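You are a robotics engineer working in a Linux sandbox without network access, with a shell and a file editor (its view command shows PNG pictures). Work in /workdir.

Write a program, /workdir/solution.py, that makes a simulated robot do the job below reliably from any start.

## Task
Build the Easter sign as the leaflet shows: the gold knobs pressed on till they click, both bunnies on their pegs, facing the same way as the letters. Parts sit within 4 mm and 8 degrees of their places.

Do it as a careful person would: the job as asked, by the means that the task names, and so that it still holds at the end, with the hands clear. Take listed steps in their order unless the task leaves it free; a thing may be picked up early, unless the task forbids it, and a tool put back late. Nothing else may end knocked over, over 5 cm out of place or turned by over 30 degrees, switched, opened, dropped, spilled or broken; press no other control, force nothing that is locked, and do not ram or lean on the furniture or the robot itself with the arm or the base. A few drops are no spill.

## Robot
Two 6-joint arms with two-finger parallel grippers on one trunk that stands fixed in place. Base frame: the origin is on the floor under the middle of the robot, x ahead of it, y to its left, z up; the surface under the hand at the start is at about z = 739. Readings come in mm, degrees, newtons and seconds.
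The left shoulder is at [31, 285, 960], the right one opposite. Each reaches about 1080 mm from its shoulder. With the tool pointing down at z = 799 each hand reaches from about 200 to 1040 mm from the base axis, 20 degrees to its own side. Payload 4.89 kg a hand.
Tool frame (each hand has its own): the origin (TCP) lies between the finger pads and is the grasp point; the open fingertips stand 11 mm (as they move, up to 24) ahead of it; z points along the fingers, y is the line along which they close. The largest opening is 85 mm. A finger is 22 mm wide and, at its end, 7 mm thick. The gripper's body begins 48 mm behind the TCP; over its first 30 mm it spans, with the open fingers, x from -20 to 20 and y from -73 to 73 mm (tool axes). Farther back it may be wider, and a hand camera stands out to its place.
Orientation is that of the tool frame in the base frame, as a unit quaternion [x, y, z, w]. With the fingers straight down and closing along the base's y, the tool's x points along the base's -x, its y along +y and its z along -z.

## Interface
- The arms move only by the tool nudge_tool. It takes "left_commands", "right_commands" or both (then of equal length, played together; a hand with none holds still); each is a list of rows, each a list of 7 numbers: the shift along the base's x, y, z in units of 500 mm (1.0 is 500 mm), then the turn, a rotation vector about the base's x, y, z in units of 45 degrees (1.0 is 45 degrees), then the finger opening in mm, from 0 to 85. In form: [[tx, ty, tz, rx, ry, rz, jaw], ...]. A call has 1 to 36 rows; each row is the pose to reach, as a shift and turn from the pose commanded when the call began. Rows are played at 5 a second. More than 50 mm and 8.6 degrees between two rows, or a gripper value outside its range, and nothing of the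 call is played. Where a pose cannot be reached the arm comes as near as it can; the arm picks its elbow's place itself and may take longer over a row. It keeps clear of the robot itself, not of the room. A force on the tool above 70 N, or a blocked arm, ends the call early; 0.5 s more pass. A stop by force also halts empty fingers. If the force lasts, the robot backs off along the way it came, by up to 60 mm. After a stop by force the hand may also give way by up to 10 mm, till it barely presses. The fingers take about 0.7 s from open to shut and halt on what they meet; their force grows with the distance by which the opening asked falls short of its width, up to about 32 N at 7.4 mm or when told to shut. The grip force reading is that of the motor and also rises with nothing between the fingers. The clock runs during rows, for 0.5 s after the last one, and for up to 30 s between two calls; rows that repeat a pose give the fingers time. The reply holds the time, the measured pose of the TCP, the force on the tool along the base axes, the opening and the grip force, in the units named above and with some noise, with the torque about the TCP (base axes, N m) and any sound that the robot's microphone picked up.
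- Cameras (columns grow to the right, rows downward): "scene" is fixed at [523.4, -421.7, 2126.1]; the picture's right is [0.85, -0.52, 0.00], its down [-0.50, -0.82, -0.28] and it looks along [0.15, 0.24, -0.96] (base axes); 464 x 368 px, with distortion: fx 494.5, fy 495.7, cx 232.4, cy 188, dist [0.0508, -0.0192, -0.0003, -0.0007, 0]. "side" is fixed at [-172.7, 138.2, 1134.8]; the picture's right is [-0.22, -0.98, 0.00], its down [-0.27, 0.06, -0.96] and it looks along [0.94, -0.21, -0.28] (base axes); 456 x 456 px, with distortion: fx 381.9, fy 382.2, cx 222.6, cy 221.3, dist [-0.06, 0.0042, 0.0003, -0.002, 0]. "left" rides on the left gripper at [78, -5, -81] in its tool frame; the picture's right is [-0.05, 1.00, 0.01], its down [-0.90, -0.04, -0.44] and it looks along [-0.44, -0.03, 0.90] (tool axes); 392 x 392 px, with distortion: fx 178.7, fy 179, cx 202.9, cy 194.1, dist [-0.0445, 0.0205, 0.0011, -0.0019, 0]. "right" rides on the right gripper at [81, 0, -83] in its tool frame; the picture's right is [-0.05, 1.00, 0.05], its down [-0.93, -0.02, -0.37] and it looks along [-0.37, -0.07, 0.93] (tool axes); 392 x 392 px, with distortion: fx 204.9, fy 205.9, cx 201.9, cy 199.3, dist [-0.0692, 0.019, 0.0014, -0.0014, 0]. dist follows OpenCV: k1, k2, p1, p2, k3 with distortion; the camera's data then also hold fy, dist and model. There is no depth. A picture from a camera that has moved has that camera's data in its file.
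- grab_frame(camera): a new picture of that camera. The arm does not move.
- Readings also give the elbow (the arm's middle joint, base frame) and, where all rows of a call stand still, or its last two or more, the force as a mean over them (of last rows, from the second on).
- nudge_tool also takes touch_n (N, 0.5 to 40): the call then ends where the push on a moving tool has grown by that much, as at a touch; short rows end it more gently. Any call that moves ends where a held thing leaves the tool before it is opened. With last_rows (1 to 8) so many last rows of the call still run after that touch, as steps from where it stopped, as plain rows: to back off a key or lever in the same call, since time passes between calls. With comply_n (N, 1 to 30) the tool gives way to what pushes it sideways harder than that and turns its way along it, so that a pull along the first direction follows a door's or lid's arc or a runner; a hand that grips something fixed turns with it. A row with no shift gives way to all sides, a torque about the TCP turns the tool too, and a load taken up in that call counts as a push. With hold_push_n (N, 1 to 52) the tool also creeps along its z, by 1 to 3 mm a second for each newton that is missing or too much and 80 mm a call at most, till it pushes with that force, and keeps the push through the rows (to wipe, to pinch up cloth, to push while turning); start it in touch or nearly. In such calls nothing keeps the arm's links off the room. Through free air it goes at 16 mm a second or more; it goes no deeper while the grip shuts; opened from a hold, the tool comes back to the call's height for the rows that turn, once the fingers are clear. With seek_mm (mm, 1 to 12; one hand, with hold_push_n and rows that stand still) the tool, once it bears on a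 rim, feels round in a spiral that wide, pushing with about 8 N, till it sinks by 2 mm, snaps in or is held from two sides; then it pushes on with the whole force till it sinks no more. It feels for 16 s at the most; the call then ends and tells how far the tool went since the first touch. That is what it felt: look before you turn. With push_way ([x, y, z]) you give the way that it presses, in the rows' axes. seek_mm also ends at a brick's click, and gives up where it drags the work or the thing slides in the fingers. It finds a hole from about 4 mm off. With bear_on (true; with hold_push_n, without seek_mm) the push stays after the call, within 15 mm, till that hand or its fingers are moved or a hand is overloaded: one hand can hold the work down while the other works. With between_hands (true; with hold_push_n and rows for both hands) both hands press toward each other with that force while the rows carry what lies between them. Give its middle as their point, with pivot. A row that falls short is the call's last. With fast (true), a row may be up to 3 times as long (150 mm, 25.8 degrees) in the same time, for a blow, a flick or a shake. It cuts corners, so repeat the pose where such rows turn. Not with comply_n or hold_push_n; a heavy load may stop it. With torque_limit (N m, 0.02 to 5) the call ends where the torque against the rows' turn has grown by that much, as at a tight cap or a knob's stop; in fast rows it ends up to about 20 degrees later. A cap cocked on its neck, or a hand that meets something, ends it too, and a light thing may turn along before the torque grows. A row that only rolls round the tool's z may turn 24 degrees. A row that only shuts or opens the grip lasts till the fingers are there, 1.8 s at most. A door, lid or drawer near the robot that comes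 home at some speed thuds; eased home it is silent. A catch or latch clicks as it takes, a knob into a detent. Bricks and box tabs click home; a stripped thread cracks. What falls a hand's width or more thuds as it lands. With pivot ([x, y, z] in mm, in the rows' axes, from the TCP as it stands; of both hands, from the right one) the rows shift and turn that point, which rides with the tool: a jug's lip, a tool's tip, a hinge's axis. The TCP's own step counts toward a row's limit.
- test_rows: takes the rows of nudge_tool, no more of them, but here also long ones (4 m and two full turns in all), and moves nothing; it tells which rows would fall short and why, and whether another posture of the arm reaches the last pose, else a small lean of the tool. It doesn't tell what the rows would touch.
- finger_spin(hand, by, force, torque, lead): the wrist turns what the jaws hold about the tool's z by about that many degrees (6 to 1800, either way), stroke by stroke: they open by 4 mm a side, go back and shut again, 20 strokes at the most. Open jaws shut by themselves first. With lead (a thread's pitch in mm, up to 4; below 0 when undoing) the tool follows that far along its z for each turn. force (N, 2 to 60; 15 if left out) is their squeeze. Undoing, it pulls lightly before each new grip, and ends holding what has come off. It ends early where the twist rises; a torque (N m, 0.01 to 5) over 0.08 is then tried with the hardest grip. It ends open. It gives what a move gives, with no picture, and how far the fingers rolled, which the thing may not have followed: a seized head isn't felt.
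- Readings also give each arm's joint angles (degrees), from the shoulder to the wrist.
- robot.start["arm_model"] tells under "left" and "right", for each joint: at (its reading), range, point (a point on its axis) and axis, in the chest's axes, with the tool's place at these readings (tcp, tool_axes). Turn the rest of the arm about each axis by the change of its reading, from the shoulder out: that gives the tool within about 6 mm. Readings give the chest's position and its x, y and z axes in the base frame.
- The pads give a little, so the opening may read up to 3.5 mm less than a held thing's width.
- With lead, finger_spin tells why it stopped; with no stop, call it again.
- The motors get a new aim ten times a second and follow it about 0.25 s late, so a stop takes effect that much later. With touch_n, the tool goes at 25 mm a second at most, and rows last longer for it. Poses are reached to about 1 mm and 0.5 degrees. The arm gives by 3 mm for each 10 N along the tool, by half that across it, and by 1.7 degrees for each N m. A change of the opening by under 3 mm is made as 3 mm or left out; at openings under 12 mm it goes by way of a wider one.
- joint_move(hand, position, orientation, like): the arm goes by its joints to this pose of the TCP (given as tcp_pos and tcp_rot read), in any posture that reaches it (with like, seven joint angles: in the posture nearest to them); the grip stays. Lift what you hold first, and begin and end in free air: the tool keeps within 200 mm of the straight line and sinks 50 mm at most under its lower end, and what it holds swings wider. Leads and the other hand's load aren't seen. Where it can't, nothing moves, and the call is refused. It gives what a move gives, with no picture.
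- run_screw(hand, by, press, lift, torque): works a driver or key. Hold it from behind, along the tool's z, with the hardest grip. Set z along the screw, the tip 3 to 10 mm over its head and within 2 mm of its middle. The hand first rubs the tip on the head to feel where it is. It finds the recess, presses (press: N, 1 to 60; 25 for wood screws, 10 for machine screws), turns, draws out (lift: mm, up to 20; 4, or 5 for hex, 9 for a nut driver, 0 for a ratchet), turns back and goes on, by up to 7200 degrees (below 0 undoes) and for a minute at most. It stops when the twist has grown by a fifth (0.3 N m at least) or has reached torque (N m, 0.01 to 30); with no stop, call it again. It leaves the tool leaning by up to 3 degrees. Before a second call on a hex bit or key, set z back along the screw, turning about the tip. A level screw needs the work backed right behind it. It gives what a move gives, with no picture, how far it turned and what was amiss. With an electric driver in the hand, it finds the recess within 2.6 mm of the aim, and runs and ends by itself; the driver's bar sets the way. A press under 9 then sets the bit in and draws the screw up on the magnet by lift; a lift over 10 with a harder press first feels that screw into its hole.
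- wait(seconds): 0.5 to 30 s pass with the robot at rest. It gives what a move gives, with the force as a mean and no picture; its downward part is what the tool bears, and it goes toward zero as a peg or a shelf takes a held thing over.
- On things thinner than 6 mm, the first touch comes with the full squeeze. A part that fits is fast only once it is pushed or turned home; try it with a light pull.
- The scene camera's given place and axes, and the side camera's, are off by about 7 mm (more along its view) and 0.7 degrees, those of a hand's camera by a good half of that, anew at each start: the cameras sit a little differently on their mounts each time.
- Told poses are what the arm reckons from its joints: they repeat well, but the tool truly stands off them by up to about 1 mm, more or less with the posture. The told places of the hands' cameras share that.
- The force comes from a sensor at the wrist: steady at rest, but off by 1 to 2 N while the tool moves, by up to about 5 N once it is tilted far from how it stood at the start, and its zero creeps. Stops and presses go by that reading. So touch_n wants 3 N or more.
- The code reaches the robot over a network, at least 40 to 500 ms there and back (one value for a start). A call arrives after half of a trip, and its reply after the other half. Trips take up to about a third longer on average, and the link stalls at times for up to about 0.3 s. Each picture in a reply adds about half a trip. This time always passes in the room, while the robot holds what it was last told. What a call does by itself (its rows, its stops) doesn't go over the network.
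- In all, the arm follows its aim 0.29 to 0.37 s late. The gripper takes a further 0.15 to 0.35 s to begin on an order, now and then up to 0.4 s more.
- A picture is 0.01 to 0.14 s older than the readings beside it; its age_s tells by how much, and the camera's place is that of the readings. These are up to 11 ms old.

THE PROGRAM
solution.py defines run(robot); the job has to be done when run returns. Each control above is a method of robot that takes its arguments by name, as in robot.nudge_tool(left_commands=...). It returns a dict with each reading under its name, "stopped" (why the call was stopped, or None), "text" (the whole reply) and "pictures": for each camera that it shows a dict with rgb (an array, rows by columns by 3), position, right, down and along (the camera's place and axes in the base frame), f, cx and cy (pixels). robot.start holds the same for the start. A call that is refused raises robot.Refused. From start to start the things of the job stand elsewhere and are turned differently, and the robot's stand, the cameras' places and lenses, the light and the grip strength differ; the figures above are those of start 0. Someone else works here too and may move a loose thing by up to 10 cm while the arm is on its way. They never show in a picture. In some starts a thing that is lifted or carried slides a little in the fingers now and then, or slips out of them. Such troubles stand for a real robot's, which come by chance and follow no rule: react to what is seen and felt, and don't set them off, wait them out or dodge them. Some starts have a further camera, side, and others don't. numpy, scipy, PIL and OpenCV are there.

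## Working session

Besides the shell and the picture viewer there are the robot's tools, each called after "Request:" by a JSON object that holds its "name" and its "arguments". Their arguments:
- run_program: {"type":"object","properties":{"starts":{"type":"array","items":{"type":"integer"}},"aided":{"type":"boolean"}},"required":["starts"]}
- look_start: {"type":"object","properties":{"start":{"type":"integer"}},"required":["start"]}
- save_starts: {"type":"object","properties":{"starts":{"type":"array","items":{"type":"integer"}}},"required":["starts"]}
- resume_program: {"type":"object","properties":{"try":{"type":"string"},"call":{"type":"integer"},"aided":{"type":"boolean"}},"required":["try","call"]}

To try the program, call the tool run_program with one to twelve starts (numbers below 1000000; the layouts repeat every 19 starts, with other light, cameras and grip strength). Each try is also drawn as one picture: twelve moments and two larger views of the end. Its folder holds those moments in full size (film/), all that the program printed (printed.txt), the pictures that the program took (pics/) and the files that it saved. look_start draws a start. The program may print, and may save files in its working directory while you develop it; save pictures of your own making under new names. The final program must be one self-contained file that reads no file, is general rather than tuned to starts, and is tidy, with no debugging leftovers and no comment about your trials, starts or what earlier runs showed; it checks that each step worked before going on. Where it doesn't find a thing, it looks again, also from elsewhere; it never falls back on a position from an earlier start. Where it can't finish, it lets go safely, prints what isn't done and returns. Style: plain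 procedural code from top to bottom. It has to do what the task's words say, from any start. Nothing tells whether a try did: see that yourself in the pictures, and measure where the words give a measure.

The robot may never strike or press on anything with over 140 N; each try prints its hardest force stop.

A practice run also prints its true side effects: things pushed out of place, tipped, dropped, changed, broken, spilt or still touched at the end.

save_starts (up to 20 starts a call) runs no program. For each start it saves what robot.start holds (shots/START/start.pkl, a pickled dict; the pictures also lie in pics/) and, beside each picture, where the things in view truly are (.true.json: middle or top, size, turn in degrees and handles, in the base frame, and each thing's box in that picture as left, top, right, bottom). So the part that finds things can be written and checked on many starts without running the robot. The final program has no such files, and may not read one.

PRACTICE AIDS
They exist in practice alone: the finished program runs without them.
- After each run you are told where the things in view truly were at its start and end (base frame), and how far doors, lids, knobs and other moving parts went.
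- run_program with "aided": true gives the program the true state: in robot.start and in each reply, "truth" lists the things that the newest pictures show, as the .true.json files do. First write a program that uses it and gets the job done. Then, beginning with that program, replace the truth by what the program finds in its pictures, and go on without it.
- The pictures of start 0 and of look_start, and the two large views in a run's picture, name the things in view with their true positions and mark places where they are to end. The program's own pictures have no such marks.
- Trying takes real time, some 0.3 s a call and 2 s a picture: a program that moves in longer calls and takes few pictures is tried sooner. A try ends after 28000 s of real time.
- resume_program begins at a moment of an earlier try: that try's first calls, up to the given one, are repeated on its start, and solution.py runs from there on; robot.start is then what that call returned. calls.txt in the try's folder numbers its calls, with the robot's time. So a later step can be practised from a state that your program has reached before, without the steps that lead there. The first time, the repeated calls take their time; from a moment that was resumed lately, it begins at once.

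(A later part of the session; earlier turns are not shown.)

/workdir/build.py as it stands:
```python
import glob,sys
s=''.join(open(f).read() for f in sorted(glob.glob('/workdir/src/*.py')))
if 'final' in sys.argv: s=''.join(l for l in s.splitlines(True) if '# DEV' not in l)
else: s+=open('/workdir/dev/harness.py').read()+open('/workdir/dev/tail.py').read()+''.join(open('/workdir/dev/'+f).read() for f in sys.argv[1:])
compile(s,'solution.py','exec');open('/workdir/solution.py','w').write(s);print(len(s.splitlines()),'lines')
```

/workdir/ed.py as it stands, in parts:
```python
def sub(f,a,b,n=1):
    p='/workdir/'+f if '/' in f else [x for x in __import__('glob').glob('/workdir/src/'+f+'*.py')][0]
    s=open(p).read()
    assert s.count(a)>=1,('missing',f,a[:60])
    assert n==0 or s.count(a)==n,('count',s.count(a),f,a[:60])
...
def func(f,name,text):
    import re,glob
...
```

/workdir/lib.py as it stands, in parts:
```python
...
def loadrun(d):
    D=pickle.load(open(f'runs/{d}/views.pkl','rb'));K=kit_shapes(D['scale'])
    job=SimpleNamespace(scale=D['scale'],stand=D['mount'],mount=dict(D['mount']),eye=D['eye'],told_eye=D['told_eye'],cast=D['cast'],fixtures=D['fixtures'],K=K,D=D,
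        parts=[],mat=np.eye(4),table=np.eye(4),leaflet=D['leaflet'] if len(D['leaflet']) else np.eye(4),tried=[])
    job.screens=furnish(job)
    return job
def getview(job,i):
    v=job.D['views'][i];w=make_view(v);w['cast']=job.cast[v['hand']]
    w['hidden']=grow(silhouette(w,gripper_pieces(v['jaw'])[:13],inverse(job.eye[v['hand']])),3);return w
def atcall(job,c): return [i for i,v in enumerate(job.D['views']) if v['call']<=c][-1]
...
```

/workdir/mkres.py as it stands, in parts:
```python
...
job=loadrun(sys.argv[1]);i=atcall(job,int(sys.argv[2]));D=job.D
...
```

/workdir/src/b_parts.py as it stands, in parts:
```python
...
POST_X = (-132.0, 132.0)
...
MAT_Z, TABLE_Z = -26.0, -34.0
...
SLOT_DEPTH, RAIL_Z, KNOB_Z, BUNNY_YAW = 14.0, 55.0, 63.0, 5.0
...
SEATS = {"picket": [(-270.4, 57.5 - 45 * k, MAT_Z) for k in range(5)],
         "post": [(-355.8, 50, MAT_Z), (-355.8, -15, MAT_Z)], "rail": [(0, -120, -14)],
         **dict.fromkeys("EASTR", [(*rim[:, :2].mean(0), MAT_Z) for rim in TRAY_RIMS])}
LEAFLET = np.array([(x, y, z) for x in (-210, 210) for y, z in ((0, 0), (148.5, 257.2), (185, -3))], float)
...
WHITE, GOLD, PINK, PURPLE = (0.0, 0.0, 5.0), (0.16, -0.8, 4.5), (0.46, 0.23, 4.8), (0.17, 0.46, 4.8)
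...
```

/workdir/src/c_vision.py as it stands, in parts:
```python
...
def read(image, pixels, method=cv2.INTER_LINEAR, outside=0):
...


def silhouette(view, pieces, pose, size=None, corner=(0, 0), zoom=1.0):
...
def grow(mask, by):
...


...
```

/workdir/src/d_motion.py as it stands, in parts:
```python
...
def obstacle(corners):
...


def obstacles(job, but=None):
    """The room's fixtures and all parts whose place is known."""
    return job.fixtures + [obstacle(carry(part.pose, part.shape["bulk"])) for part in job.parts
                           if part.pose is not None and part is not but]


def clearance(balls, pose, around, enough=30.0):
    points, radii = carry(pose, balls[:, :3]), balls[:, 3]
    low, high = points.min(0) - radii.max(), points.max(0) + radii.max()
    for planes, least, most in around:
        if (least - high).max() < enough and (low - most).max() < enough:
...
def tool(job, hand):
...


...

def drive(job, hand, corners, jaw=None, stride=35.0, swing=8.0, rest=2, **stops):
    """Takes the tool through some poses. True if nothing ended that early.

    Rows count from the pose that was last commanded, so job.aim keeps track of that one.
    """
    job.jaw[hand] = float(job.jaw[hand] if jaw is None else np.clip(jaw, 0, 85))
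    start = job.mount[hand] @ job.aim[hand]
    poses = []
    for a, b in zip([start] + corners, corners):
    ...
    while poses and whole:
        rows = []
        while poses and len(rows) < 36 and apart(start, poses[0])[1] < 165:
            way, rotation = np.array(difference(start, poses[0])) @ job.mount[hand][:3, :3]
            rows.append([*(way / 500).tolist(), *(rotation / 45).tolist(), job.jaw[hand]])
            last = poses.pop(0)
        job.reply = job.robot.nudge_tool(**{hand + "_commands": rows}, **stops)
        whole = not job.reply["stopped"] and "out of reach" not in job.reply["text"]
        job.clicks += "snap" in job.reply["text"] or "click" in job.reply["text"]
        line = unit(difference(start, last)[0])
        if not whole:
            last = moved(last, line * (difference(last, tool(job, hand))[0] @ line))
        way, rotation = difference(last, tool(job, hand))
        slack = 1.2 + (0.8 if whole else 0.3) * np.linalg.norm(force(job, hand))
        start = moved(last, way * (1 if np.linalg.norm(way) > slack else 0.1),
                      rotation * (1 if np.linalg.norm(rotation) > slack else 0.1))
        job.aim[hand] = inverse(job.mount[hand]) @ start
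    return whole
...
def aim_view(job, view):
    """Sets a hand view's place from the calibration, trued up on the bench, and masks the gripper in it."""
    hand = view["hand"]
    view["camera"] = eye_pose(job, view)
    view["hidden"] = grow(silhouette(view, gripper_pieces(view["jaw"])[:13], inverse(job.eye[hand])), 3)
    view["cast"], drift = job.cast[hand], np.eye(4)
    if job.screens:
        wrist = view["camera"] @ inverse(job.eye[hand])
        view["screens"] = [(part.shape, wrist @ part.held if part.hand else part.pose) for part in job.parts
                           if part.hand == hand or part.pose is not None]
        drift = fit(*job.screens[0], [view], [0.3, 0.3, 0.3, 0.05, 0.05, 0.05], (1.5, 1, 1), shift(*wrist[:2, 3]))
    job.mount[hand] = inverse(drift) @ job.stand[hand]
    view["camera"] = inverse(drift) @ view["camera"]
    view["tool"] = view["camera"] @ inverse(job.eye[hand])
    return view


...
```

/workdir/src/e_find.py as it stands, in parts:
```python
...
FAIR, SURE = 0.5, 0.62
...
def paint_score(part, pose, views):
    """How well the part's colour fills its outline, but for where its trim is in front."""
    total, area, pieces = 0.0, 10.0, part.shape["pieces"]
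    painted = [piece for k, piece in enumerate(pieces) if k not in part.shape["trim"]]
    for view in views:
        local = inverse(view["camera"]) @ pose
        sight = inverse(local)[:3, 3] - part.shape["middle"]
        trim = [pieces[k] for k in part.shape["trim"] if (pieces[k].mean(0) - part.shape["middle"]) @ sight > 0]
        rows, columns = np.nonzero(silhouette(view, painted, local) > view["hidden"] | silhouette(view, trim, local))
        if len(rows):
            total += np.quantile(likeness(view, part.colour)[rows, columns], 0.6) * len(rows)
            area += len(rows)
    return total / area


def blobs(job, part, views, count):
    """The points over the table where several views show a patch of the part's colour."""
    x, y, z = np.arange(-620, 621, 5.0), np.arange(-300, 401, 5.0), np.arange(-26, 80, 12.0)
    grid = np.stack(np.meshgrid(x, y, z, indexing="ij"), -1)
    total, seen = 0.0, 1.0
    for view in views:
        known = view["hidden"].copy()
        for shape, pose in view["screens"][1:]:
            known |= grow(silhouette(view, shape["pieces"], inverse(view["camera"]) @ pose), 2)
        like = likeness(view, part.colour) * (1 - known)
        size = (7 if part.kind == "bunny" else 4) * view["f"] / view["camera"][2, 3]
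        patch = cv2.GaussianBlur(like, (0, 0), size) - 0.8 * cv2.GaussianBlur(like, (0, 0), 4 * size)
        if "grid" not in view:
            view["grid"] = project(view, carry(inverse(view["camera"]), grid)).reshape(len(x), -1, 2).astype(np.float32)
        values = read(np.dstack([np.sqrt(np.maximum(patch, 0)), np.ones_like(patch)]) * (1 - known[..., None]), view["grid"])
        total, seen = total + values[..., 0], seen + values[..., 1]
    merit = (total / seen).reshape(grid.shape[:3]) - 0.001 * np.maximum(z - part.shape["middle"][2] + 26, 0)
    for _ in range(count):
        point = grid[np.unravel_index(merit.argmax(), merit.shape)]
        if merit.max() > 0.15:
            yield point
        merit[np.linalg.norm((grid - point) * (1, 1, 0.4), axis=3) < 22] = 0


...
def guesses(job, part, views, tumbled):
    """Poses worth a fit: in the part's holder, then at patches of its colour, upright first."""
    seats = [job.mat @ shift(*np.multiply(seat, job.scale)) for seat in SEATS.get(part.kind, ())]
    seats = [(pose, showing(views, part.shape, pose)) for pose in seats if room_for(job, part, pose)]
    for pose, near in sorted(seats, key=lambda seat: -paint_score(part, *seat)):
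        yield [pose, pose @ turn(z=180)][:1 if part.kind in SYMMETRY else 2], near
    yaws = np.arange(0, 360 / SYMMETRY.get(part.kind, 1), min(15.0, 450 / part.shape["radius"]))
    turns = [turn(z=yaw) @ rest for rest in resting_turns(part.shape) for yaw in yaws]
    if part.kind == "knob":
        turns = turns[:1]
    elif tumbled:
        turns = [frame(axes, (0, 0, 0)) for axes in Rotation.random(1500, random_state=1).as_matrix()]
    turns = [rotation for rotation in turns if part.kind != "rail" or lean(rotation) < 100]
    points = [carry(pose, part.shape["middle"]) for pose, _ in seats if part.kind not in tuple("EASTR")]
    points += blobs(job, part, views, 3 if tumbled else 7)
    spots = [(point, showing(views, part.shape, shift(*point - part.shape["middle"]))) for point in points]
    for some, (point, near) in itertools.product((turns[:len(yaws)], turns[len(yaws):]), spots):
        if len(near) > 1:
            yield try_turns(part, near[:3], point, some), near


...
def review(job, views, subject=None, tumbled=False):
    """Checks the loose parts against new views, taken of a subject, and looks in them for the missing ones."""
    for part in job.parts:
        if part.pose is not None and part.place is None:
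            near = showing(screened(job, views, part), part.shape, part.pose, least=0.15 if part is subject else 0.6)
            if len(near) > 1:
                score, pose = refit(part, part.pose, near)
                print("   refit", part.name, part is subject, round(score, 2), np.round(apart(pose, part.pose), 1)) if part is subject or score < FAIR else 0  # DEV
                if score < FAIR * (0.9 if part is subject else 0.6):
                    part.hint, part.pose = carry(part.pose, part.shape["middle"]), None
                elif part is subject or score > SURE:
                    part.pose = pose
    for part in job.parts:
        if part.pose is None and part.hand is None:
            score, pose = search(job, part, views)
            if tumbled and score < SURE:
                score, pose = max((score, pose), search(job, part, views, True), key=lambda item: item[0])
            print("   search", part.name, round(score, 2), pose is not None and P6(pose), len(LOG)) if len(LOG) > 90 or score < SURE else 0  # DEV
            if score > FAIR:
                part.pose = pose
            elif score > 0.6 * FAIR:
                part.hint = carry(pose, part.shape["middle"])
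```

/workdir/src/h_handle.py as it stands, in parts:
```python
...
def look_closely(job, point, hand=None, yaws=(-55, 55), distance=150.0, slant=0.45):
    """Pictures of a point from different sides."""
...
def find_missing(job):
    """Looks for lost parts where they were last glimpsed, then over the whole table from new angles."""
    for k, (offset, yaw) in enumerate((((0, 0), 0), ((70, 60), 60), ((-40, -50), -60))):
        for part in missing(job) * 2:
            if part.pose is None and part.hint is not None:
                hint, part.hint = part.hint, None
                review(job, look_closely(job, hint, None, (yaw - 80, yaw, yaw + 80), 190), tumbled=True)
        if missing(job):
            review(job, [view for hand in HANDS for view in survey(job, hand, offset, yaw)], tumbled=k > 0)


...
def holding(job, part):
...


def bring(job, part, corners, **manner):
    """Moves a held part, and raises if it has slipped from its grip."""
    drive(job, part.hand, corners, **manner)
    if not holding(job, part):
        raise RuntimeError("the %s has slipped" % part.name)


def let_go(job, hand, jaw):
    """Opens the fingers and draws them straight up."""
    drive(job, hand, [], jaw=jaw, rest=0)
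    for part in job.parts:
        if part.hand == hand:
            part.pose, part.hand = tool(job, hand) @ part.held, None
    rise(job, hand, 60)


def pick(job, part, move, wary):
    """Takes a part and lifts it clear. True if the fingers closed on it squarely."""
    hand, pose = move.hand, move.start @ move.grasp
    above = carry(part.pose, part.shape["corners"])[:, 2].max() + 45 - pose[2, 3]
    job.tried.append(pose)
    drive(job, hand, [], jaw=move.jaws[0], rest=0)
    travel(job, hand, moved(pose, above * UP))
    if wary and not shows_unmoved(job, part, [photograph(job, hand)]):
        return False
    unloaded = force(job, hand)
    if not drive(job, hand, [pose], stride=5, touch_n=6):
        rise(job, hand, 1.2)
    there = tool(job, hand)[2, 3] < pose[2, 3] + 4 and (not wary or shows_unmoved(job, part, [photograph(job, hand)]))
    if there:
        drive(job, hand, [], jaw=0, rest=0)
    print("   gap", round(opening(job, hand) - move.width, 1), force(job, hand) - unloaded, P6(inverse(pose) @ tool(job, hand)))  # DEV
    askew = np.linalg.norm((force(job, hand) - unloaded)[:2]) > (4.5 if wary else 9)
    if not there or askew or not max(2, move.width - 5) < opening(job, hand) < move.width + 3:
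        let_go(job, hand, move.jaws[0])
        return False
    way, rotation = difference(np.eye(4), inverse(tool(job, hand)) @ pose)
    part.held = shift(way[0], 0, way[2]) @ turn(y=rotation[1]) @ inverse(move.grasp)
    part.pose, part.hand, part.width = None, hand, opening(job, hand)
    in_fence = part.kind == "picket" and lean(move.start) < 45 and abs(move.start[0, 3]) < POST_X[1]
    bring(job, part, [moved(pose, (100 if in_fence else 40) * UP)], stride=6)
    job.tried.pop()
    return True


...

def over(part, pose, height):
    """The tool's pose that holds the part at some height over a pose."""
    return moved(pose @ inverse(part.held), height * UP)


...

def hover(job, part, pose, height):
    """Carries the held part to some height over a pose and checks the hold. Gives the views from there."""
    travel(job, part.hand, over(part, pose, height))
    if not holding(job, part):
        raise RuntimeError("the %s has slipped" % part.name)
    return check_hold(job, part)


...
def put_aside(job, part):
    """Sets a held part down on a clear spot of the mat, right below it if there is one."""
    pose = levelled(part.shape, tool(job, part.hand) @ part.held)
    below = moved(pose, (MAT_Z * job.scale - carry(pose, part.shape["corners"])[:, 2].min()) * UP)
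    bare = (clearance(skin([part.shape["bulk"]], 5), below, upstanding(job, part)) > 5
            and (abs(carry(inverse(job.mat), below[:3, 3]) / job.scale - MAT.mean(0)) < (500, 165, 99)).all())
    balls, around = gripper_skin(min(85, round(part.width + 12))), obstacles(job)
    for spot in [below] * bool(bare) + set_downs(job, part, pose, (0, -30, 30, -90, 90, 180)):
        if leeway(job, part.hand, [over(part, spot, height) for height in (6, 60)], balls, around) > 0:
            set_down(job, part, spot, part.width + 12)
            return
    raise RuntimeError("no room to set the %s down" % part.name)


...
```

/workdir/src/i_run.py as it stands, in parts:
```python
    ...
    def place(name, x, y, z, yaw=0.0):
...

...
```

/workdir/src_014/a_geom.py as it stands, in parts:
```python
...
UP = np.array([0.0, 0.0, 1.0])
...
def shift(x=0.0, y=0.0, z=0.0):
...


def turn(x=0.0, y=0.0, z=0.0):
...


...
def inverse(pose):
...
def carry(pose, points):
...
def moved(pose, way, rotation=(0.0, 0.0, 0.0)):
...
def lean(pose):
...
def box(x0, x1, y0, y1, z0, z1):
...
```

View /workdir/v/a.png

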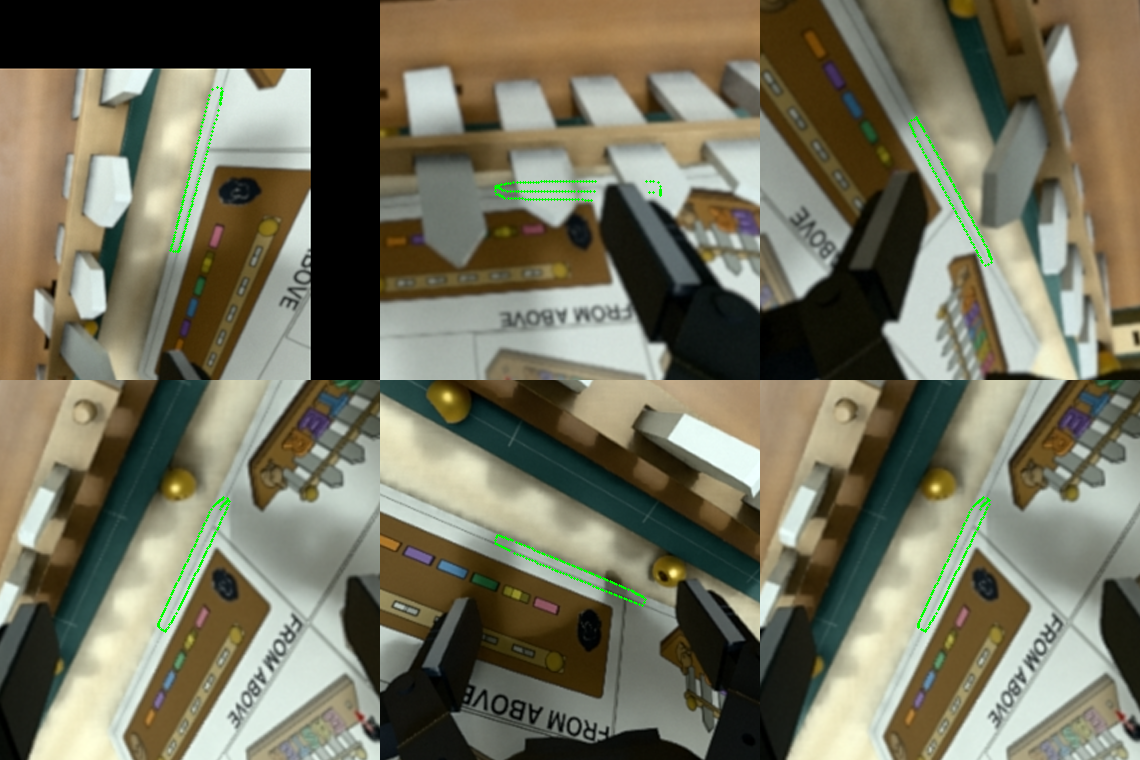

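```bash
cd /workdir && cp -r src src_017 && cat ed.py mkres.py && cat > e1.py <<'E'
from ed import *
sub('h_','''def bring(job, part, corners, **manner):
    """Moves a held part, and raises if it has slipped from its grip."""
    drive(job, part.hand, corners, **manner)
    if not holding(job, part):
        raise RuntimeError("the %s has slipped" % part.name)
''','''def bring(job, part, corners, **manner):
    """Moves a held part, and raises if it has slipped from its grip. True if nothing ended the move early."""
    whole = drive(job, part.hand, corners, **manner)
    if not holding(job, part):
        raise RuntimeError("the %s has slipped" % part.name)
    return whole


def over(part, pose, height):
    """The tool's pose that holds the part at some height over a pose."""
    return moved(pose @ inverse(part.held), height * UP)


def height_over(job, part, pose):
    return tool(job, part.hand)[2, 3] - over(part, pose, 0)[2, 3]
''')
s=open('src/h_handle.py').read()
i=s.rindex('def over(part');j=s.index('def hover(')
s=s[:i]+s[j:];open('src/h_handle.py','w').write(s)
sub('h_','''def pick(job, part, move, wary):''','''def draw_out(job, part, start):
    """Lifts a part that has just been gripped. Where it binds in its holder, a slight twist works it loose."""
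    in_fence = part.kind == "picket" and lean(start) < 45 and abs(start[0, 3]) < POST_X[1]
    skew = (np.degrees(np.arctan2(start[1, 0], start[0, 0])) + 45) % 90 - 45
    square = -skew if part.kind == "post" and abs(skew) + lean(start) < 12 else 0.0
    for angle in (square, square + 2.5, square - 2.5):
        pose = start @ turn(z=angle)
        if angle:
            bring(job, part, [over(part, pose, 0)], stride=2, swing=2, rest=0)
        if bring(job, part, [over(part, pose, 100 if in_fence else 40)], stride=5, touch_n=6):
            return True
    bring(job, part, [over(part, start, 0)], stride=2, swing=2)
    return False


def pick(job, part, move, wary):''')
sub('h_','''    in_fence = part.kind == "picket" and lean(move.start) < 45 and abs(move.start[0, 3]) < POST_X[1]
    bring(job, part, [moved(pose, (100 if in_fence else 40) * UP)], stride=6)
''','''    if not draw_out(job, part, tool(job, hand) @ part.held):
        let_go(job, hand, move.jaws[0])
        return False
''')
sub('h_','''                hint, part.hint = part.hint, None
                review(job, look_closely(job, hint, None, (yaw - 80, yaw, yaw + 80), 190), tumbled=True)
''','''                views, part.hint = look_closely(job, part.hint, None, (yaw - 80, yaw, yaw + 80), 190), None
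                review(job, views, tumbled=True)
''')
func('d_','obstacles','''def obstacles(job, but=None):
    """The room's fixtures, the parts whose place is known, and the space in which a lost one may stand."""
    found = list(job.fixtures)
    for part in job.parts:
        if part.pose is not None and part is not but:
            found.append(obstacle(carry(part.pose, part.shape["bulk"])))
        if part.hint is not None:
            found.append(obstacle(box(-70, 70, -70, 70, MAT_Z, part.shape["corners"][:, 2].max()) + part.hint * (1, 1, 0)))
    return found
''')
sub('e_','''            if score > FAIR:
                part.pose = pose
''','''            if score > FAIR:
                part.pose, part.hint = pose, None
''')
sub('d_','''        job.clicks += "snap" in job.reply["text"] or "click" in job.reply["text"]
''','''        listen(job)
''')
sub('d_','''def drive(job, hand''','''def listen(job):
    """A knob snaps as it goes on its dowel, and pops if it comes off."""
    job.clicks += "snap" in job.reply["text"] or "click" in job.reply["text"]
    for part in job.parts:
        if part.kind == "knob" and "pop" in job.reply["text"]:
            part.place = None


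def drive(job, hand''')
sub('d_','''    view["tool"] = view["camera"] @ inverse(job.eye[hand])
''','''    view["tool"] = view["camera"] @ inverse(job.eye[hand])
    view["paper"] = grow(silhouette(view, [LEAFLET], inverse(view["camera"]) @ job.leaflet), 2)
''')
sub('./lib.py','''inverse(job.eye[v['hand']])),3);return w''','''inverse(job.eye[v['hand']])),3);w['paper']=grow(silhouette(w,[LEAFLET],inverse(w['camera'])@job.leaflet),2);return w''')
sub('./lib.py','tried=[])','tried=[],steps=[])')
sub('e_','''    """How well the part's colour fills its outline, but for where its trim is in front."""''','''    """How well the part's colour fills its outline. Its trim doesn't count, nor does white against the leaflet."""''')
sub('e_','''        rows, columns = np.nonzero(silhouette(view, painted, local) > view["hidden"] | silhouette(view, trim, local))
''','''        ignored = view["hidden"] | silhouette(view, trim, local) | view["paper"] * (part.colour == WHITE)
        rows, columns = np.nonzero(silhouette(view, painted, local) > ignored)
''')
sub('e_','''    """Poses worth a fit: in the part's holder, then at patches of its colour, upright first."""
    seats = [job.mat @ shift(*np.multiply(seat, job.scale)) for seat in SEATS.get(part.kind, ())]
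''','''    """Poses worth a fit: in the part's holder or where it was to go, then at patches of its colour, upright first."""
    seats = [job.mat @ shift(*np.multiply(seat, job.scale)) for seat in SEATS.get(part.kind, ())]
    seats += [moved(place.goal, rise * job.scale * UP) for step in job.steps for place in step
              for rise in (0, SLOT_DEPTH) if place.name == part.name and place.tries]
''')
E
python3 e1.py && python3 build.py && sed -n '/^def draw_out/,/^def check_hold/p' src/h_handle.py | tail -22
```

```text
def sub(f,a,b,n=1):
    p='/workdir/'+f if '/' in f else [x for x in __import__('glob').glob('/workdir/src/'+f+'*.py')][0]
    s=open(p).read()
    assert s.count(a)>=1,('missing',f,a[:60])
    assert n==0 or s.count(a)==n,('count',s.count(a),f,a[:60])
    open(p,'w').write(s.replace(a,b))
def func(f,name,text):
    import re,glob
    p=glob.glob('/workdir/src/'+f+'*.py')[0];s=open(p).read()
    m=re.search(r'^def '+name+r'\(.*?(?=^\n\n|\Z)',s,re.S|re.M);assert m,name
    open(p,'w').write(s[:m.start()]+text.strip('\n')+'\n'+s[m.end():] if text else s[:m.start()].rstrip('\n')+'\n'+s[m.end():])
# mkres.py RUN CALL [extra dev files]: solution.py that rebuilds the job state at that call and runs body(job)
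import base64,os
from lib import *
job=loadrun(sys.argv[1]);i=atcall(job,int(sys.argv[2]));D=job.D
k=min(i+1,len(D['views'])-1)
S=dict(stand=job.stand,eye=job.eye,told_eye=job.told_eye,scale=job.scale,cast=job.cast,fixtures=job.fixtures,leaflet=D['leaflet'],parts=D['views'][k]['parts'],busy=D['views'][i]['hand'])
print('resume at call',D['views'][i]['call'])
open('dev/res.py','w').write('''
import base64
def body(job):
    build(job); park(job, job.busy); print('END left', [p.name for s in job.steps for p in vacant(job, s)])
def _run(robot):
    S = pickle.loads(base64.b64decode(%r)); P = S.pop('parts'); K = kit_shapes(S['scale'])
    job = SimpleNamespace(robot=robot, reply=robot.start, mount=dict(S['stand']), troubles=0, clicks=0, tried=[], **S); JOB.append(job)
    job.mat = job.table = np.eye(4); job.screens = furnish(job)
    job.jaw = {h: min(85., opening(job, h)) for h in HANDS}; job.aim = {h: told_tool(job, h) for h in HANDS}
    job.grasps = {k: list_grasps(k, K[k], job.scale) for k in GRIPS}
    job.parts = [SimpleNamespace(name=n, kind=k, colour=c[2], shape=K[k], pose=T, hand=None, held=None, place=None, hint=None, misses=0,staged=0, width=0) for (n, k, T, h, H), c in zip(P, KIT)]
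    job.steps = list_steps(job, ['pink E','yellow A','green S','blue T','purple E','orange R'], ['black bunny','beige bunny'])
    for pl in sum(job.steps, []):
        for p in job.parts:
            if p.name == pl.name and is_at(p, pl.goal): p.place = pl
    body(job)
'''%base64.b64encode(pickle.dumps(S)))
os.system('python3 build.py res.py '+' '.join(sys.argv[3:]))
1820 lines
    unloaded = force(job, hand)
    if not drive(job, hand, [pose], stride=5, touch_n=6):
        rise(job, hand, 1.2)
    there = tool(job, hand)[2, 3] < pose[2, 3] + 4 and (not wary or shows_unmoved(job, part, [photograph(job, hand)]))
    if there:
        drive(job, hand, [], jaw=0, rest=0)
    print("   gap", round(opening(job, hand) - move.width, 1), force(job, hand) - unloaded, P6(inverse(pose) @ tool(job, hand)))  # DEV
    askew = np.linalg.norm((force(job, hand) - unloaded)[:2]) > (4.5 if wary else 9)
    if not there or askew or not max(2, move.width - 5) < opening(job, hand) < move.width + 3:
        let_go(job, hand, move.jaws[0])
        return False
    way, rotation = difference(np.eye(4), inverse(tool(job, hand)) @ pose)
    part.held = shift(way[0], 0, way[2]) @ turn(y=rotation[1]) @ inverse(move.grasp)
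    part.pose, part.hand, part.width = None, hand, opening(job, hand)
    if not draw_out(job, part, tool(job, hand) @ part.held):
        let_go(job, hand, move.jaws[0])
        return False
    job.tried.pop()
    return True


def check_hold(job, part, felt=False):
```

```bash
cd /workdir && python3 - <<'E'
from ed import *
sub('e_','''    total, seen = 0.0, 1.0
''','''    total, seen = np.zeros((len(x), len(y) * len(z))), 1.0
''')
E
python3 build.py
```

```text
1820 lines
```

Request:
{"name": "run_program", "arguments": {"starts": [43,50,59,66,68,71,74], "aided": true}}

```text
start 43: the program ran to its end; ended at 1247 s after 563 calls; force stops 0; side effects: none; picture: runs/018_start43/film.png
truly, at the start (base frame, mm): fence post middle [748.0, 214.0, 785.0], turned 92.0 degrees; fence post middle [683.0, 218.0, 785.0], turned -99.0 degrees; fence rail middle [533.0, -117.0, 754.0], turned 80.0 degrees; fence picket middle [750.0, 129.0, 800.0], turned -94.0 degrees; fence picket middle [705.0, 132.0, 800.0], turned -94.0 degrees; fence picket middle [660.0, 135.0, 800.0], turned -94.0 degrees; fence picket middle [616.0, 137.0, 800.0], turned -94.0 degrees; fence picket middle [556.0, 131.0, 800.0], turned -105.0 degrees; pink letter middle [640.0, -399.0, 772.0], turned -95.0 degrees; yellow letter middle [811.0, -434.0, 740.0], turned 110.0 degrees; green letter middle [787.0, -406.0, 750.0], turned 170.0 degrees; blue letter middle [778.0, -501.0, 764.0], turned 106.0 degrees; purple letter middle [483.0, -497.0, 772.0], turned 48.0 degrees; orange letter middle [502.0, -441.0, 772.0], turned 131.0 degrees; black bunny middle [438.0, -423.0, 771.0], turned 101.0 degrees; beige bunny middle [474.0, 119.0, 771.0], turned 35.0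 degrees
truly, at the end (base frame, mm): fence post middle [721.0, -7.0, 797.0], turned 86.0 degrees; fence post middle [704.0, -270.0, 797.0], turned -93.0 degrees; fence rail middle [712.0, -138.0, 826.0], turned 86.0 degrees; fence picket middle [718.0, -47.0, 812.0], turned -94.0 degrees; fence picket middle [715.0, -93.0, 812.0], turned -94.0 degrees; fence picket middle [711.0, -139.0, 812.0], turned -94.0 degrees; fence picket middle [709.0, -184.0, 812.0], turned -94.0 degrees; fence picket middle [707.0, -229.0, 812.0], turned -93.0 degrees; pink letter middle [656.0, -29.0, 784.0], turned -94.0 degrees; yellow letter middle [654.0, -72.0, 784.0], turned 87.0 degrees; green letter middle [652.0, -114.0, 784.0], turned -93.0 degrees; blue letter middle [648.0, -156.0, 784.0], turned -94.0 degrees; purple letter middle [647.0, -197.0, 784.0], turned -94.0 degrees; orange letter middle [643.0, -239.0, 784.0], turned -93.0 degrees; black bunny middle [669.0, 34.0, 797.0], turned -3.0 degrees; beige bunny middle [649.0, -305.0, 797.0], turned -3.0 degrees
The sign is built.
END calls 564 pics 182 robot time 1246.9 real 969

start 50: the program ran to its end; ended at 588 s after 242 calls; force stops 0; side effects: none; picture: runs/018_start50/film.png
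truly, at the start (base frame, mm): fence post middle [715.0, 424.0, 791.0], turned 6.0 degrees; fence post middle [656.0, 412.0, 791.0], turned 96.0 degrees; fence rail middle [626.0, 69.0, 765.0], turned -79.0 degrees; fence picket middle [738.0, 348.0, 805.0], turned -79.0 degrees; fence picket middle [697.0, 339.0, 805.0], turned -79.0 degrees; fence picket middle [656.0, 331.0, 805.0], turned -79.0 degrees; fence picket middle [615.0, 323.0, 805.0], turned -79.0 degrees; fence picket middle [574.0, 314.0, 805.0], turned -79.0 degrees; pink letter middle [666.0, -261.0, 779.0], turned -141.0 degrees; yellow letter middle [766.0, -153.0, 779.0], turned 102.0 degrees; green letter middle [931.0, -211.0, 772.0], turned 138.0 degrees; blue letter middle [895.0, -138.0, 772.0], turned -56.0 degrees; purple letter middle [648.0, -224.0, 779.0], turned -176.0 degrees; orange letter middle [698.0, -167.0, 779.0], turned -79.0 degrees; black bunny middle [579.0, 478.0, 771.0], turned -132.0 degrees; beige bunny middle [745.0, -333.0, 771.0], turned 81.0 degrees
truly, at the end (base frame, mm): fence post middle [744.0, 218.0, 802.0], turned 11.0 degrees; fence post middle [793.0, -22.0, 802.0], turned 11.0 degrees; fence rail middle [769.0, 98.0, 829.0], turned -78.0 degrees; fence picket middle [738.0, 348.0, 805.0], turned -79.0 degrees; fence picket middle [700.0, 340.0, 805.0], turned -78.0 degrees; fence picket middle [656.0, 331.0, 805.0], turned -79.0 degrees; fence picket middle [615.0, 323.0, 805.0], turned -79.0 degrees; fence picket middle [574.0, 314.0, 805.0], turned -79.0 degrees; pink letter middle [666.0, -261.0, 779.0], turned -141.0 degrees; yellow letter middle [766.0, -153.0, 779.0], turned 102.0 degrees; green letter middle [931.0, -211.0, 772.0], turned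 138.0 degrees; blue letter middle [895.0, -138.0, 772.0], turned -56.0 degrees; purple letter middle [648.0, -224.0, 779.0], turned -176.0 degrees; orange letter middle [698.0, -167.0, 779.0], turned -79.0 degrees; black bunny middle [579.0, 478.0, 771.0], turned -132.0 degrees; beige bunny middle [745.0, -333.0, 771.0], turned 81.0 degrees
solution.py:1758: UserWarning: Gimbal lock detected. Setting third angle to zero since it is not possible to uniquely determine all angles.
  install(job, place, part, move and move.hand)
Not done: knob, picket, picket, picket, picket, picket, pink E, yellow A, green S, blue T, purple E, orange R, black bunny, beige bunny
END calls 243 pics 77 robot time 587.9 real 551

start 59: the program ran to its end; ended at 1327 s after 518 calls; force stops 0; side effects: none; picture: runs/018_start59/film.png
truly, at the start (base frame, mm): fence post middle [800.0, 460.0, 794.0], turned 91.0 degrees; fence post middle [739.0, 455.0, 794.0], turned 96.0 degrees; fence rail middle [668.0, 126.0, 768.0], turned 102.0 degrees; fence picket middle [815.0, 381.0, 809.0], turned -84.0 degrees; fence picket middle [772.0, 377.0, 809.0], turned -84.0 degrees; fence picket middle [730.0, 373.0, 809.0], turned -84.0 degrees; fence picket middle [688.0, 369.0, 809.0], turned -84.0 degrees; fence picket middle [645.0, 365.0, 809.0], turned -84.0 degrees; pink letter middle [939.0, -204.0, 775.0], turned 134.0 degrees; yellow letter middle [692.0, -173.0, 782.0], turned 139.0 degrees; green letter middle [931.0, -153.0, 775.0], turned -58.0 degrees; blue letter middle [676.0, -235.0, 782.0], turned 98.0 degrees; purple letter middle [861.0, -124.0, 782.0], turned -84.0 degrees; orange letter middle [776.0, -247.0, 782.0], turned -8.0 degrees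; black bunny middle [569.0, 380.0, 781.0], turned -47.0 degrees; beige bunny middle [697.0, -298.0, 776.0], turned 4.0 degrees
truly, at the end (base frame, mm): fence post middle [807.0, 249.0, 806.0], turned 95.0 degrees; fence post middle [832.0, 0.0, 806.0], turned 96.0 degrees; fence rail middle [820.0, 124.0, 834.0], turned 96.0 degrees; fence picket middle [815.0, 167.0, 820.0], turned 96.0 degrees; fence picket middle [811.0, 211.0, 820.0], turned 95.0 degrees; fence picket middle [820.0, 125.0, 820.0], turned 95.0 degrees; fence picket middle [824.0, 81.0, 820.0], turned 96.0 degrees; fence picket middle [828.0, 37.0, 820.0], turned -84.0 degrees; pink letter middle [752.0, 217.0, 794.0], turned -84.0 degrees; yellow letter middle [755.0, 178.0, 794.0], turned -84.0 degrees; green letter middle [759.0, 139.0, 794.0], turned -84.0 degrees; blue letter middle [763.0, 99.0, 794.0], turned -84.0 degrees; purple letter middle [766.0, 59.0, 794.0], turned -85.0 degrees; orange letter middle [770.0, 20.0, 794.0], turned -85.0 degrees; black bunny middle [753.0, 279.0, 806.0], turned 6.0 degrees; beige bunny middle [784.0, -41.0, 806.0], turned 6.0 degrees
The sign is built.
END calls 519 pics 168 robot time 1326.5 real 1077

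start 66: the program ran to its end; ended at 3220 s after 1037 calls; force stops 0; side effects: none; picture: runs/018_start66/film.png
truly, at the start (base frame, mm): fence post middle [706.0, 379.0, 794.0], turned 100.0 degrees; fence post middle [646.0, 368.0, 794.0], turned -75.0 degrees; fence rail middle [602.0, 8.0, 768.0], turned 95.0 degrees; fence picket middle [733.0, 302.0, 808.0], turned -80.0 degrees; fence picket middle [686.0, 294.0, 808.0], turned -80.0 degrees; fence picket middle [644.0, 286.0, 808.0], turned -80.0 degrees; fence picket middle [602.0, 279.0, 808.0], turned -80.0 degrees; fence picket middle [561.0, 271.0, 808.0], turned -80.0 degrees; pink letter middle [655.0, -330.0, 782.0], turned 8.0 degrees; yellow letter middle [846.0, -316.0, 782.0], turned 42.0 degrees; green letter middle [740.0, -330.0, 782.0], turned -131.0 degrees; blue letter middle [640.0, -280.0, 782.0], turned 0.0 degrees; purple letter middle [828.0, -269.0, 782.0], turned -79.0 degrees; orange letter middle [897.0, -229.0, 751.0], turned 92.0 degrees; black bunny middle [558.0, -177.0, 780.0], turned 128.0 degrees; beige bunny middle [507.0, 232.0, 780.0], turned -75.0 degrees
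truly, at the end (base frame, mm): fence post middle [730.0, 169.0, 805.0], turned 100.0 degrees; fence post middle [774.0, -75.0, 805.0], turned -80.0 degrees; fence rail middle [752.0, 48.0, 833.0], turned 100.0 degrees; fence picket middle [760.0, 5.0, 819.0], turned -80.0 degrees; fence picket middle [737.0, 133.0, 819.0], turned -80.0 degrees; fence picket middle [752.0, 47.0, 819.0], turned -80.0 degrees; fence picket middle [767.0, -37.0, 819.0], turned -80.0 degrees; fence picket middle [745.0, 90.0, 819.0], turned -80.0 degrees; pink letter middle [655.0, -330.0, 782.0], turned 8.0 degrees; yellow letter middle [846.0, -316.0, 782.0], turned 42.0 degrees; green letter middle [740.0, -330.0, 782.0], turned -131.0 degrees; blue letter middle [640.0, -280.0, 782.0], turned 0.0 degrees; purple letter middle [828.0, -269.0, 782.0], turned -79.0 degrees; orange letter middle [897.0, -229.0, 751.0], turned 92.0 degrees; black bunny middle [558.0, -177.0, 780.0], turned 128.0 degrees; beige bunny middle [507.0, 232.0, 780.0], turned -75.0 degrees
Stopped: no free way for the right hand
Not done: picket, picket, pink E, yellow A, green S, blue T, purple E, orange R, black bunny, beige bunny
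END calls 1038 pics 421 robot time 3220.3 real 5343

start 68: the program ran to its end; ended at 1235 s after 505 calls; force stops 0; side effects: none; picture: runs/018_start68/film.png
truly, at the start (base frame, mm): fence post middle [813.0, 324.0, 791.0], turned 96.0 degrees; fence post middle [751.0, 317.0, 791.0], turned 92.0 degrees; fence rail middle [671.0, -20.0, 761.0], turned -103.0 degrees; fence picket middle [831.0, 243.0, 806.0], turned -85.0 degrees; fence picket middle [786.0, 238.0, 806.0], turned -84.0 degrees; fence picket middle [742.0, 234.0, 806.0], turned -84.0 degrees; fence picket middle [699.0, 229.0, 806.0], turned -84.0 degrees; fence picket middle [656.0, 225.0, 806.0], turned -84.0 degrees; pink letter middle [955.0, -326.0, 771.0], turned 179.0 degrees; yellow letter middle [743.0, -365.0, 779.0], turned -83.0 degrees; green letter middle [704.0, -347.0, 779.0], turned 92.0 degrees; blue letter middle [913.0, -392.0, 779.0], turned -137.0 degrees; purple letter middle [686.0, -404.0, 779.0], turned -61.0 degrees; orange letter middle [695.0, -271.0, 779.0], turned -99.0 degrees; black bunny middle [553.0, 206.0, 777.0], turned 154.0 degrees; beige bunny middle [632.0, -283.0, 777.0], turned 2.0 degrees
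truly, at the end (base frame, mm): fence post middle [822.0, 108.0, 803.0], turned 96.0 degrees; fence post middle [848.0, -146.0, 803.0], turned 7.0 degrees; fence rail middle [835.0, -19.0, 831.0], turned -84.0 degrees; fence picket middle [830.0, 25.0, 818.0], turned -84.0 degrees; fence picket middle [825.0, 69.0, 818.0], turned -84.0 degrees; fence picket middle [835.0, -20.0, 818.0], turned -84.0 degrees; fence picket middle [840.0, -64.0, 818.0], turned -84.0 degrees; fence picket middle [844.0, -108.0, 818.0], turned -84.0 degrees; pink letter middle [764.0, 75.0, 790.0], turned -84.0 degrees; yellow letter middle [769.0, 35.0, 790.0], turned 96.0 degrees; green letter middle [773.0, -6.0, 790.0], turned -84.0 degrees; blue letter middle [777.0, -45.0, 790.0], turned -84.0 degrees; purple letter middle [781.0, -86.0, 790.0], turned -84.0 degrees; orange letter middle [785.0, -127.0, 790.0], turned -84.0 degrees; black bunny middle [767.0, 139.0, 803.0], turned 7.0 degrees; beige bunny middle [801.0, -188.0, 803.0], turned 5.0 degrees
The sign is built.
END calls 506 pics 166 robot time 1235.0 real 985

start 71: the program ran to its end; ended at 1203 s after 493 calls; force stops 0; side effects: none; picture: runs/018_start71/film.png
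truly, at the start (base frame, mm): fence post middle [796.0, 350.0, 782.0], turned 91.0 degrees; fence post middle [731.0, 349.0, 782.0], turned 91.0 degrees; fence rail middle [642.0, 18.0, 755.0], turned 81.0 degrees; fence picket middle [805.0, 265.0, 798.0], turned -89.0 degrees; fence picket middle [765.0, 265.0, 798.0], turned -89.0 degrees; fence picket middle [715.0, 264.0, 798.0], turned -89.0 degrees; fence picket middle [670.0, 263.0, 798.0], turned -89.0 degrees; fence picket middle [625.0, 262.0, 798.0], turned -89.0 degrees; pink letter middle [664.0, -351.0, 769.0], turned 91.0 degrees; yellow letter middle [602.0, -293.0, 769.0], turned -25.0 degrees; green letter middle [848.0, -339.0, 769.0], turned -174.0 degrees; blue letter middle [882.0, -293.0, 761.0], turned -179.0 degrees; purple letter middle [633.0, -324.0, 769.0], turned 85.0 degrees; orange letter middle [737.0, -270.0, 769.0], turned 91.0 degrees; black bunny middle [822.0, -395.0, 768.0], turned 172.0 degrees; beige bunny middle [557.0, 215.0, 768.0], turned -60.0 degrees
truly, at the end (base frame, mm): fence post middle [786.0, 127.0, 794.0], turned 91.0 degrees; fence post middle [791.0, -136.0, 794.0], turned 91.0 degrees; fence rail middle [788.0, -5.0, 824.0], turned 91.0 degrees; fence picket middle [786.0, 87.0, 810.0], turned -89.0 degrees; fence picket middle [787.0, 42.0, 810.0], turned -89.0 degrees; fence picket middle [788.0, -5.0, 810.0], turned -89.0 degrees; fence picket middle [789.0, -50.0, 810.0], turned -89.0 degrees; fence picket middle [790.0, -97.0, 810.0], turned -89.0 degrees; pink letter middle [724.0, 99.0, 781.0], turned -89.0 degrees; yellow letter middle [725.0, 57.0, 781.0], turned 91.0 degrees; green letter middle [726.0, 15.0, 781.0], turned -89.0 degrees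; blue letter middle [727.0, -26.0, 781.0], turned -89.0 degrees; purple letter middle [727.0, -69.0, 781.0], turned -89.0 degrees; orange letter middle [728.0, -111.0, 781.0], turned -89.0 degrees; black bunny middle [733.0, 164.0, 794.0], turned 1.0 degrees; beige bunny middle [739.0, -176.0, 794.0], turned 1.0 degrees
The sign is built.
END calls 494 pics 160 robot time 1203.1 real 995

start 74: the program ran to its end; ended at 1180 s after 546 calls; force stops 0; side effects: none; picture: runs/018_start74/film.png
truly, at the start (base frame, mm): fence post middle [803.0, 269.0, 784.0], turned 87.0 degrees; fence post middle [743.0, 272.0, 784.0], turned 172.0 degrees; fence rail middle [631.0, -37.0, 759.0], turned -105.0 degrees; fence picket middle [805.0, 190.0, 798.0], turned -93.0 degrees; fence picket middle [764.0, 192.0, 798.0], turned -93.0 degrees; fence picket middle [722.0, 194.0, 798.0], turned -93.0 degrees; fence picket middle [681.0, 197.0, 798.0], turned -93.0 degrees; fence picket middle [639.0, 199.0, 798.0], turned -93.0 degrees; pink letter middle [841.0, -414.0, 765.0], turned 41.0 degrees; yellow letter middle [634.0, -370.0, 772.0], turned -95.0 degrees; green letter middle [600.0, -310.0, 772.0], turned -129.0 degrees; blue letter middle [834.0, -353.0, 765.0], turned -49.0 degrees; purple letter middle [597.0, -401.0, 772.0], turned 2.0 degrees; orange letter middle [638.0, -296.0, 772.0], turned -93.0 degrees; black bunny middle [687.0, 251.0, 771.0], turned -42.0 degrees; beige bunny middle [491.0, -132.0, 764.0], turned 172.0 degrees
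truly, at the end (base frame, mm): fence post middle [779.0, 63.0, 795.0], turned 87.0 degrees; fence post middle [766.0, -180.0, 795.0], turned 177.0 degrees; fence rail middle [772.0, -58.0, 822.0], turned -93.0 degrees; fence picket middle [777.0, 27.0, 809.0], turned -93.0 degrees; fence picket middle [774.0, -16.0, 809.0], turned -93.0 degrees; fence picket middle [772.0, -58.0, 809.0], turned -93.0 degrees; fence picket middle [770.0, -100.0, 809.0], turned -93.0 degrees; fence picket middle [767.0, -143.0, 809.0], turned -93.0 degrees; pink letter middle [720.0, 42.0, 783.0], turned -93.0 degrees; yellow letter middle [718.0, 3.0, 783.0], turned -93.0 degrees; green letter middle [716.0, -35.0, 783.0], turned -93.0 degrees; blue letter middle [714.0, -74.0, 783.0], turned 87.0 degrees; purple letter middle [712.0, -113.0, 783.0], turned -93.0 degrees; orange letter middle [710.0, -152.0, 783.0], turned -93.0 degrees; black bunny middle [732.0, 101.0, 795.0], turned -3.0 degrees; beige bunny middle [716.0, -212.0, 795.0], turned -3.0 degrees
The sign is built.
END calls 547 pics 171 robot time 1180.3 real 959
```

```bash
cd /workdir; python3 sm.py 018_start43 018_start59 018_start68 018_start71 018_start74 | uniq | cut -c1-150 | head -70; python3 sm.py 018_start50 | uniq | head -30;  python3 sm.py 018_start66 | uniq | head -40
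```

```text
== 018_start43
  rail#122 slid base 0 16 52
  rail#122 bench [0.01 0.38 0. 0. 0. 0.1] [0.04 -0.09 0. 0. 0. 0.02]
  rail#122 refit knob True 0.05 [2.5 0.1]
  rail#122 search knob 0.69 [99.19 -164.2 -25.67 0. 0. 0.] 167
  picket#260 hold 268 [(0.66, [2.3, 0.4, 1.5, -0.0]), (0.68, [-1.4, 0.0, 6.2, 1.0])] False
  picket#260 firm 3.4429979195175093
  picket#306 hold 314 [(0.75, [2.6, 0.3, 1.7, 0.0]), (0.75, [1.1, 0.2, -0.1, -0.2])] False
  yellow#457 #464 right hand out of reach, approached as far as the arm can: row 16 (row 16: the arm would meet the robot's body; short by 32.0
  yellow#457 Trouble: the right hand was held up: it fell short
  yellow#457 #466 right hand out of reach, approached as far as the arm can: row 1 (row 1: the arm would meet the robot's body; short by 35.0 m
  yellow#457 #467 right hand out of reach, approached as far as the arm can: row 1 (row 1: the arm would meet the robot's body; short by 5.0 mm
  yellow#457 #468 heard: thud
  yellow#457 refit yellow A True 0.08 [3.2 1.9]
  yellow#457 search yellow A 0.7 [30.97 -200.96 -23.72 0.58 -0.45 -1.06] 475
  beige#527 short 0 [0.41 -0.32 10.42 0.07 -0.06 -0.15] [0.25 -0.79 -0.2]
  beige#527 firm 3.6825942986543154
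  beige#527 The sign is built.
  beige#527 END calls 564 pics 182 robot time 1246.9 real 969
== 018_start59
  knob#154 #163 heard: snap | stopped in row 16 (left hand): touch
  picket#282 firm 2.8257166431230445
  beige#491 The sign is built.
  beige#491 END calls 519 pics 168 robot time 1326.5 real 1077
== 018_start68
   search green S 0.52 [312.39 -128.95 -24.94 -0.32 0.48 175.98] 65
  post#70 hold 79 [(0.66, [1.7, 0.3, 1.2, 0.0]), (0.68, [0.7, 0.2, 2.6, 0.6])] False
  knob#164 #173 heard: snap | stopped in row 16 (left hand): touch
  picket#267 Trouble: no free way for the left hand
  picket#296 short 0 [0.58 0.28 10.97 -0.05 -0.17 0.07] [0.91 -0.9 1.7]
  picket#296 firm 10.849885828971424
  orange#405 refit orange R True 0.43 [0.4 0.3]
  orange#405 search orange R 0.43 [101.62 -25.19 -13.06 0.47 -0.28 0.01] 424
  orange#405 search orange R 0.67 [101.64 -25.08 -12.57 0.43 -0.37 -0.39] 430
  beige#478 hold 486 [(0.28, [-0.2, 0.4, -0.2, 0.0]), (0.29, [-0.4, 0.8, 0.2, -2.2])] False
  beige#478 refit beige bunny True 0.52 [1.8 0.4]
  beige#478 The sign is built.
  beige#478 END calls 506 pics 166 robot time 1235.0 real 985
== 018_start71
  black#464 The sign is built.
  black#464 END calls 494 pics 160 robot time 1203.1 real 995
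== 018_start74
  black#471 still black bunny 1 0.3 [0.8 1.3]
  beige#493 => [0.04 -0.77 2.96 -0. 0. 1.] False
  beige#493 refit beige bunny True 0.51 [0.2 0.7]
  beige#515 => [0.69 -0.22 3.94 -0. 0. -1.61] False
  beige#515 The sign is built.
  beige#515 END calls 547 pics 171 robot time 1180.3 real 959
== 018_start50
  post#109 #117 heard: thud | stopped in row 13 (left hand): the held thing left the tool
  post#109 Trouble: the left hand was held up: stopped in row 13 (left hand): the held thing left the tool; the commanded pose is now the mea
  post#109 search post 0.88 [-210.84 1.54 -2.41 -89.4 1.08 91.47] 127
  knob#201 #208 stopped in row 6 (left hand): the held thing left the tool
  knob#201 Trouble: the left hand was held up: stopped in row 6 (left hand): the held thing left the tool; the commanded pose is now the meas
  knob#201 search knob 0.83 [83.8 -162.56 -24.6 0. 0. 0.] 218
  knob#201 Trouble: no free way for the left hand
  knob#228 Trouble: no free way for the left hand
  knob#228 Not done: knob, picket, picket, picket, picket, picket, pink E, yellow A, green S, blue T, purple E, orange R, black bunny, beige 
  knob#228 END calls 243 pics 77 robot time 587.9 real 551
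== 018_start66
   search picket 0.52 [-253.81 56.44 -22.88 3.21 -0. 179.88] 75
  knob#177 #187 heard: snap | stopped in row 16 (right hand): touch
  picket#196 refit picket True 0.46 [0.7 1.1]
  picket#196 refit picket True 0.52 [0.6 0.6]
  picket#217 refit picket True 0.44 [0.1 0.4]
  picket#217 search picket 0.45 [-43.15 33.63 -12.15 -0.23 -0.28 0.58] 234
  picket#217 search picket 0.43 [-43.37 33.71 -12.36 -0.24 -0.05 -0.24] 240
  picket#217 search picket 0.44 [-43.35 33.53 -12.31 -0.34 -0.04 -0.15] 246
  picket#217 search picket 0.65 [280.88 -228.94 -22.98 90.61 85.99 90.49] 284
  picket#217 => [-324.08 262.75 -9.83 90.61 85.99 -89.51] False
  picket#289 Trouble: the left hand was held up: it fell short
  picket#289 hold 299 [(0.7, [3.3, 0.0, 2.2, -0.0]), (0.7, [2.6, 0.0, 0.0, 1.8])] False
  picket#308 Trouble: the left hand was held up: it fell short
  picket#308 hold 318 [(0.71, [3.9, 0.0, 2.6, -0.0]), (0.72, [2.9, -0.0, 0.0, 2.0])] False
  picket#327 refit picket True 0.4 [0.4 0.3]
  picket#327 search picket 0.51 [-42.46 33.44 -12.08 -0.18 -0.15 -0.21] 344
  picket#327 => [-42.46 -0.36 1.07 -0.18 -0.15 -0.21] False
  picket#327 refit picket True 0.45 [0.4 0.5]
  picket#348 Trouble: the left hand was held up: it fell short
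  picket#367 Trouble: the left hand was held up: it fell short
  picket#410 refit picket True 0.4 [0.4 0.1]
  picket#410 search picket 0.4 [86.09 32.96 -12.41 0.26 0.03 -179.87] 427
  picket#410 search picket 0.59 [85.81 32.72 -12.37 0.55 -0.06 -179.66] 434
  picket#439 refit picket True 0.43 [0.4 0.3]
  picket#439 search picket 0.43 [-42.87 33.07 -12.65 -0.3 0. 0.05] 456
  picket#439 search picket 0.44 [-42.61 32.69 -12.31 0.49 0.14 179.97] 462
  picket#439 search picket 0.49 [-42.66 33. -12.27 0.31 0.11 179.97] 468
  picket#439 search picket 0.52 [184.19 -230.17 -4.33 97.34 87.2 97.44] 501
  picket#439 => [227.39 -263.98 8.81 97.34 87.2 97.44] False
  picket#439 refit picket True 0.14 [11.5 3.7]
  picket#439 refit picket False 0.17 [7.8 17.8]
  picket#439 search picket 0.46 [47.52 -295.6 22.34 128.58 -86.08 46.27] 505
  picket#439 search picket 0.36 [38.66 -290.25 4.93 -95.54 -65.38 94.44] 511
  picket#439 search picket 0.41 [214.27 -232.62 -16.66 96.43 -77.88 -96.76] 518
  picket#439 search picket 0.32 [30.06 -231.35 -2.08 50.76 -88.08 -50.6] 525
  picket#439 search picket 0.46 [72.74 -277.96 -4.47 90.62 83.35 90.46] 532
  picket#439 search picket 0.49 [386.67 -230.07 -18.27 96.6 -88.51 -96.61] 565
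  picket#439 search picket 0.49 [625.63 -256.51 -16.26 -91.88 11.09 -1.75] 571
  picket#439 search picket 0.65 [616.4 96.4 -11.73 -86.36 -66.32 175.81] 577
```

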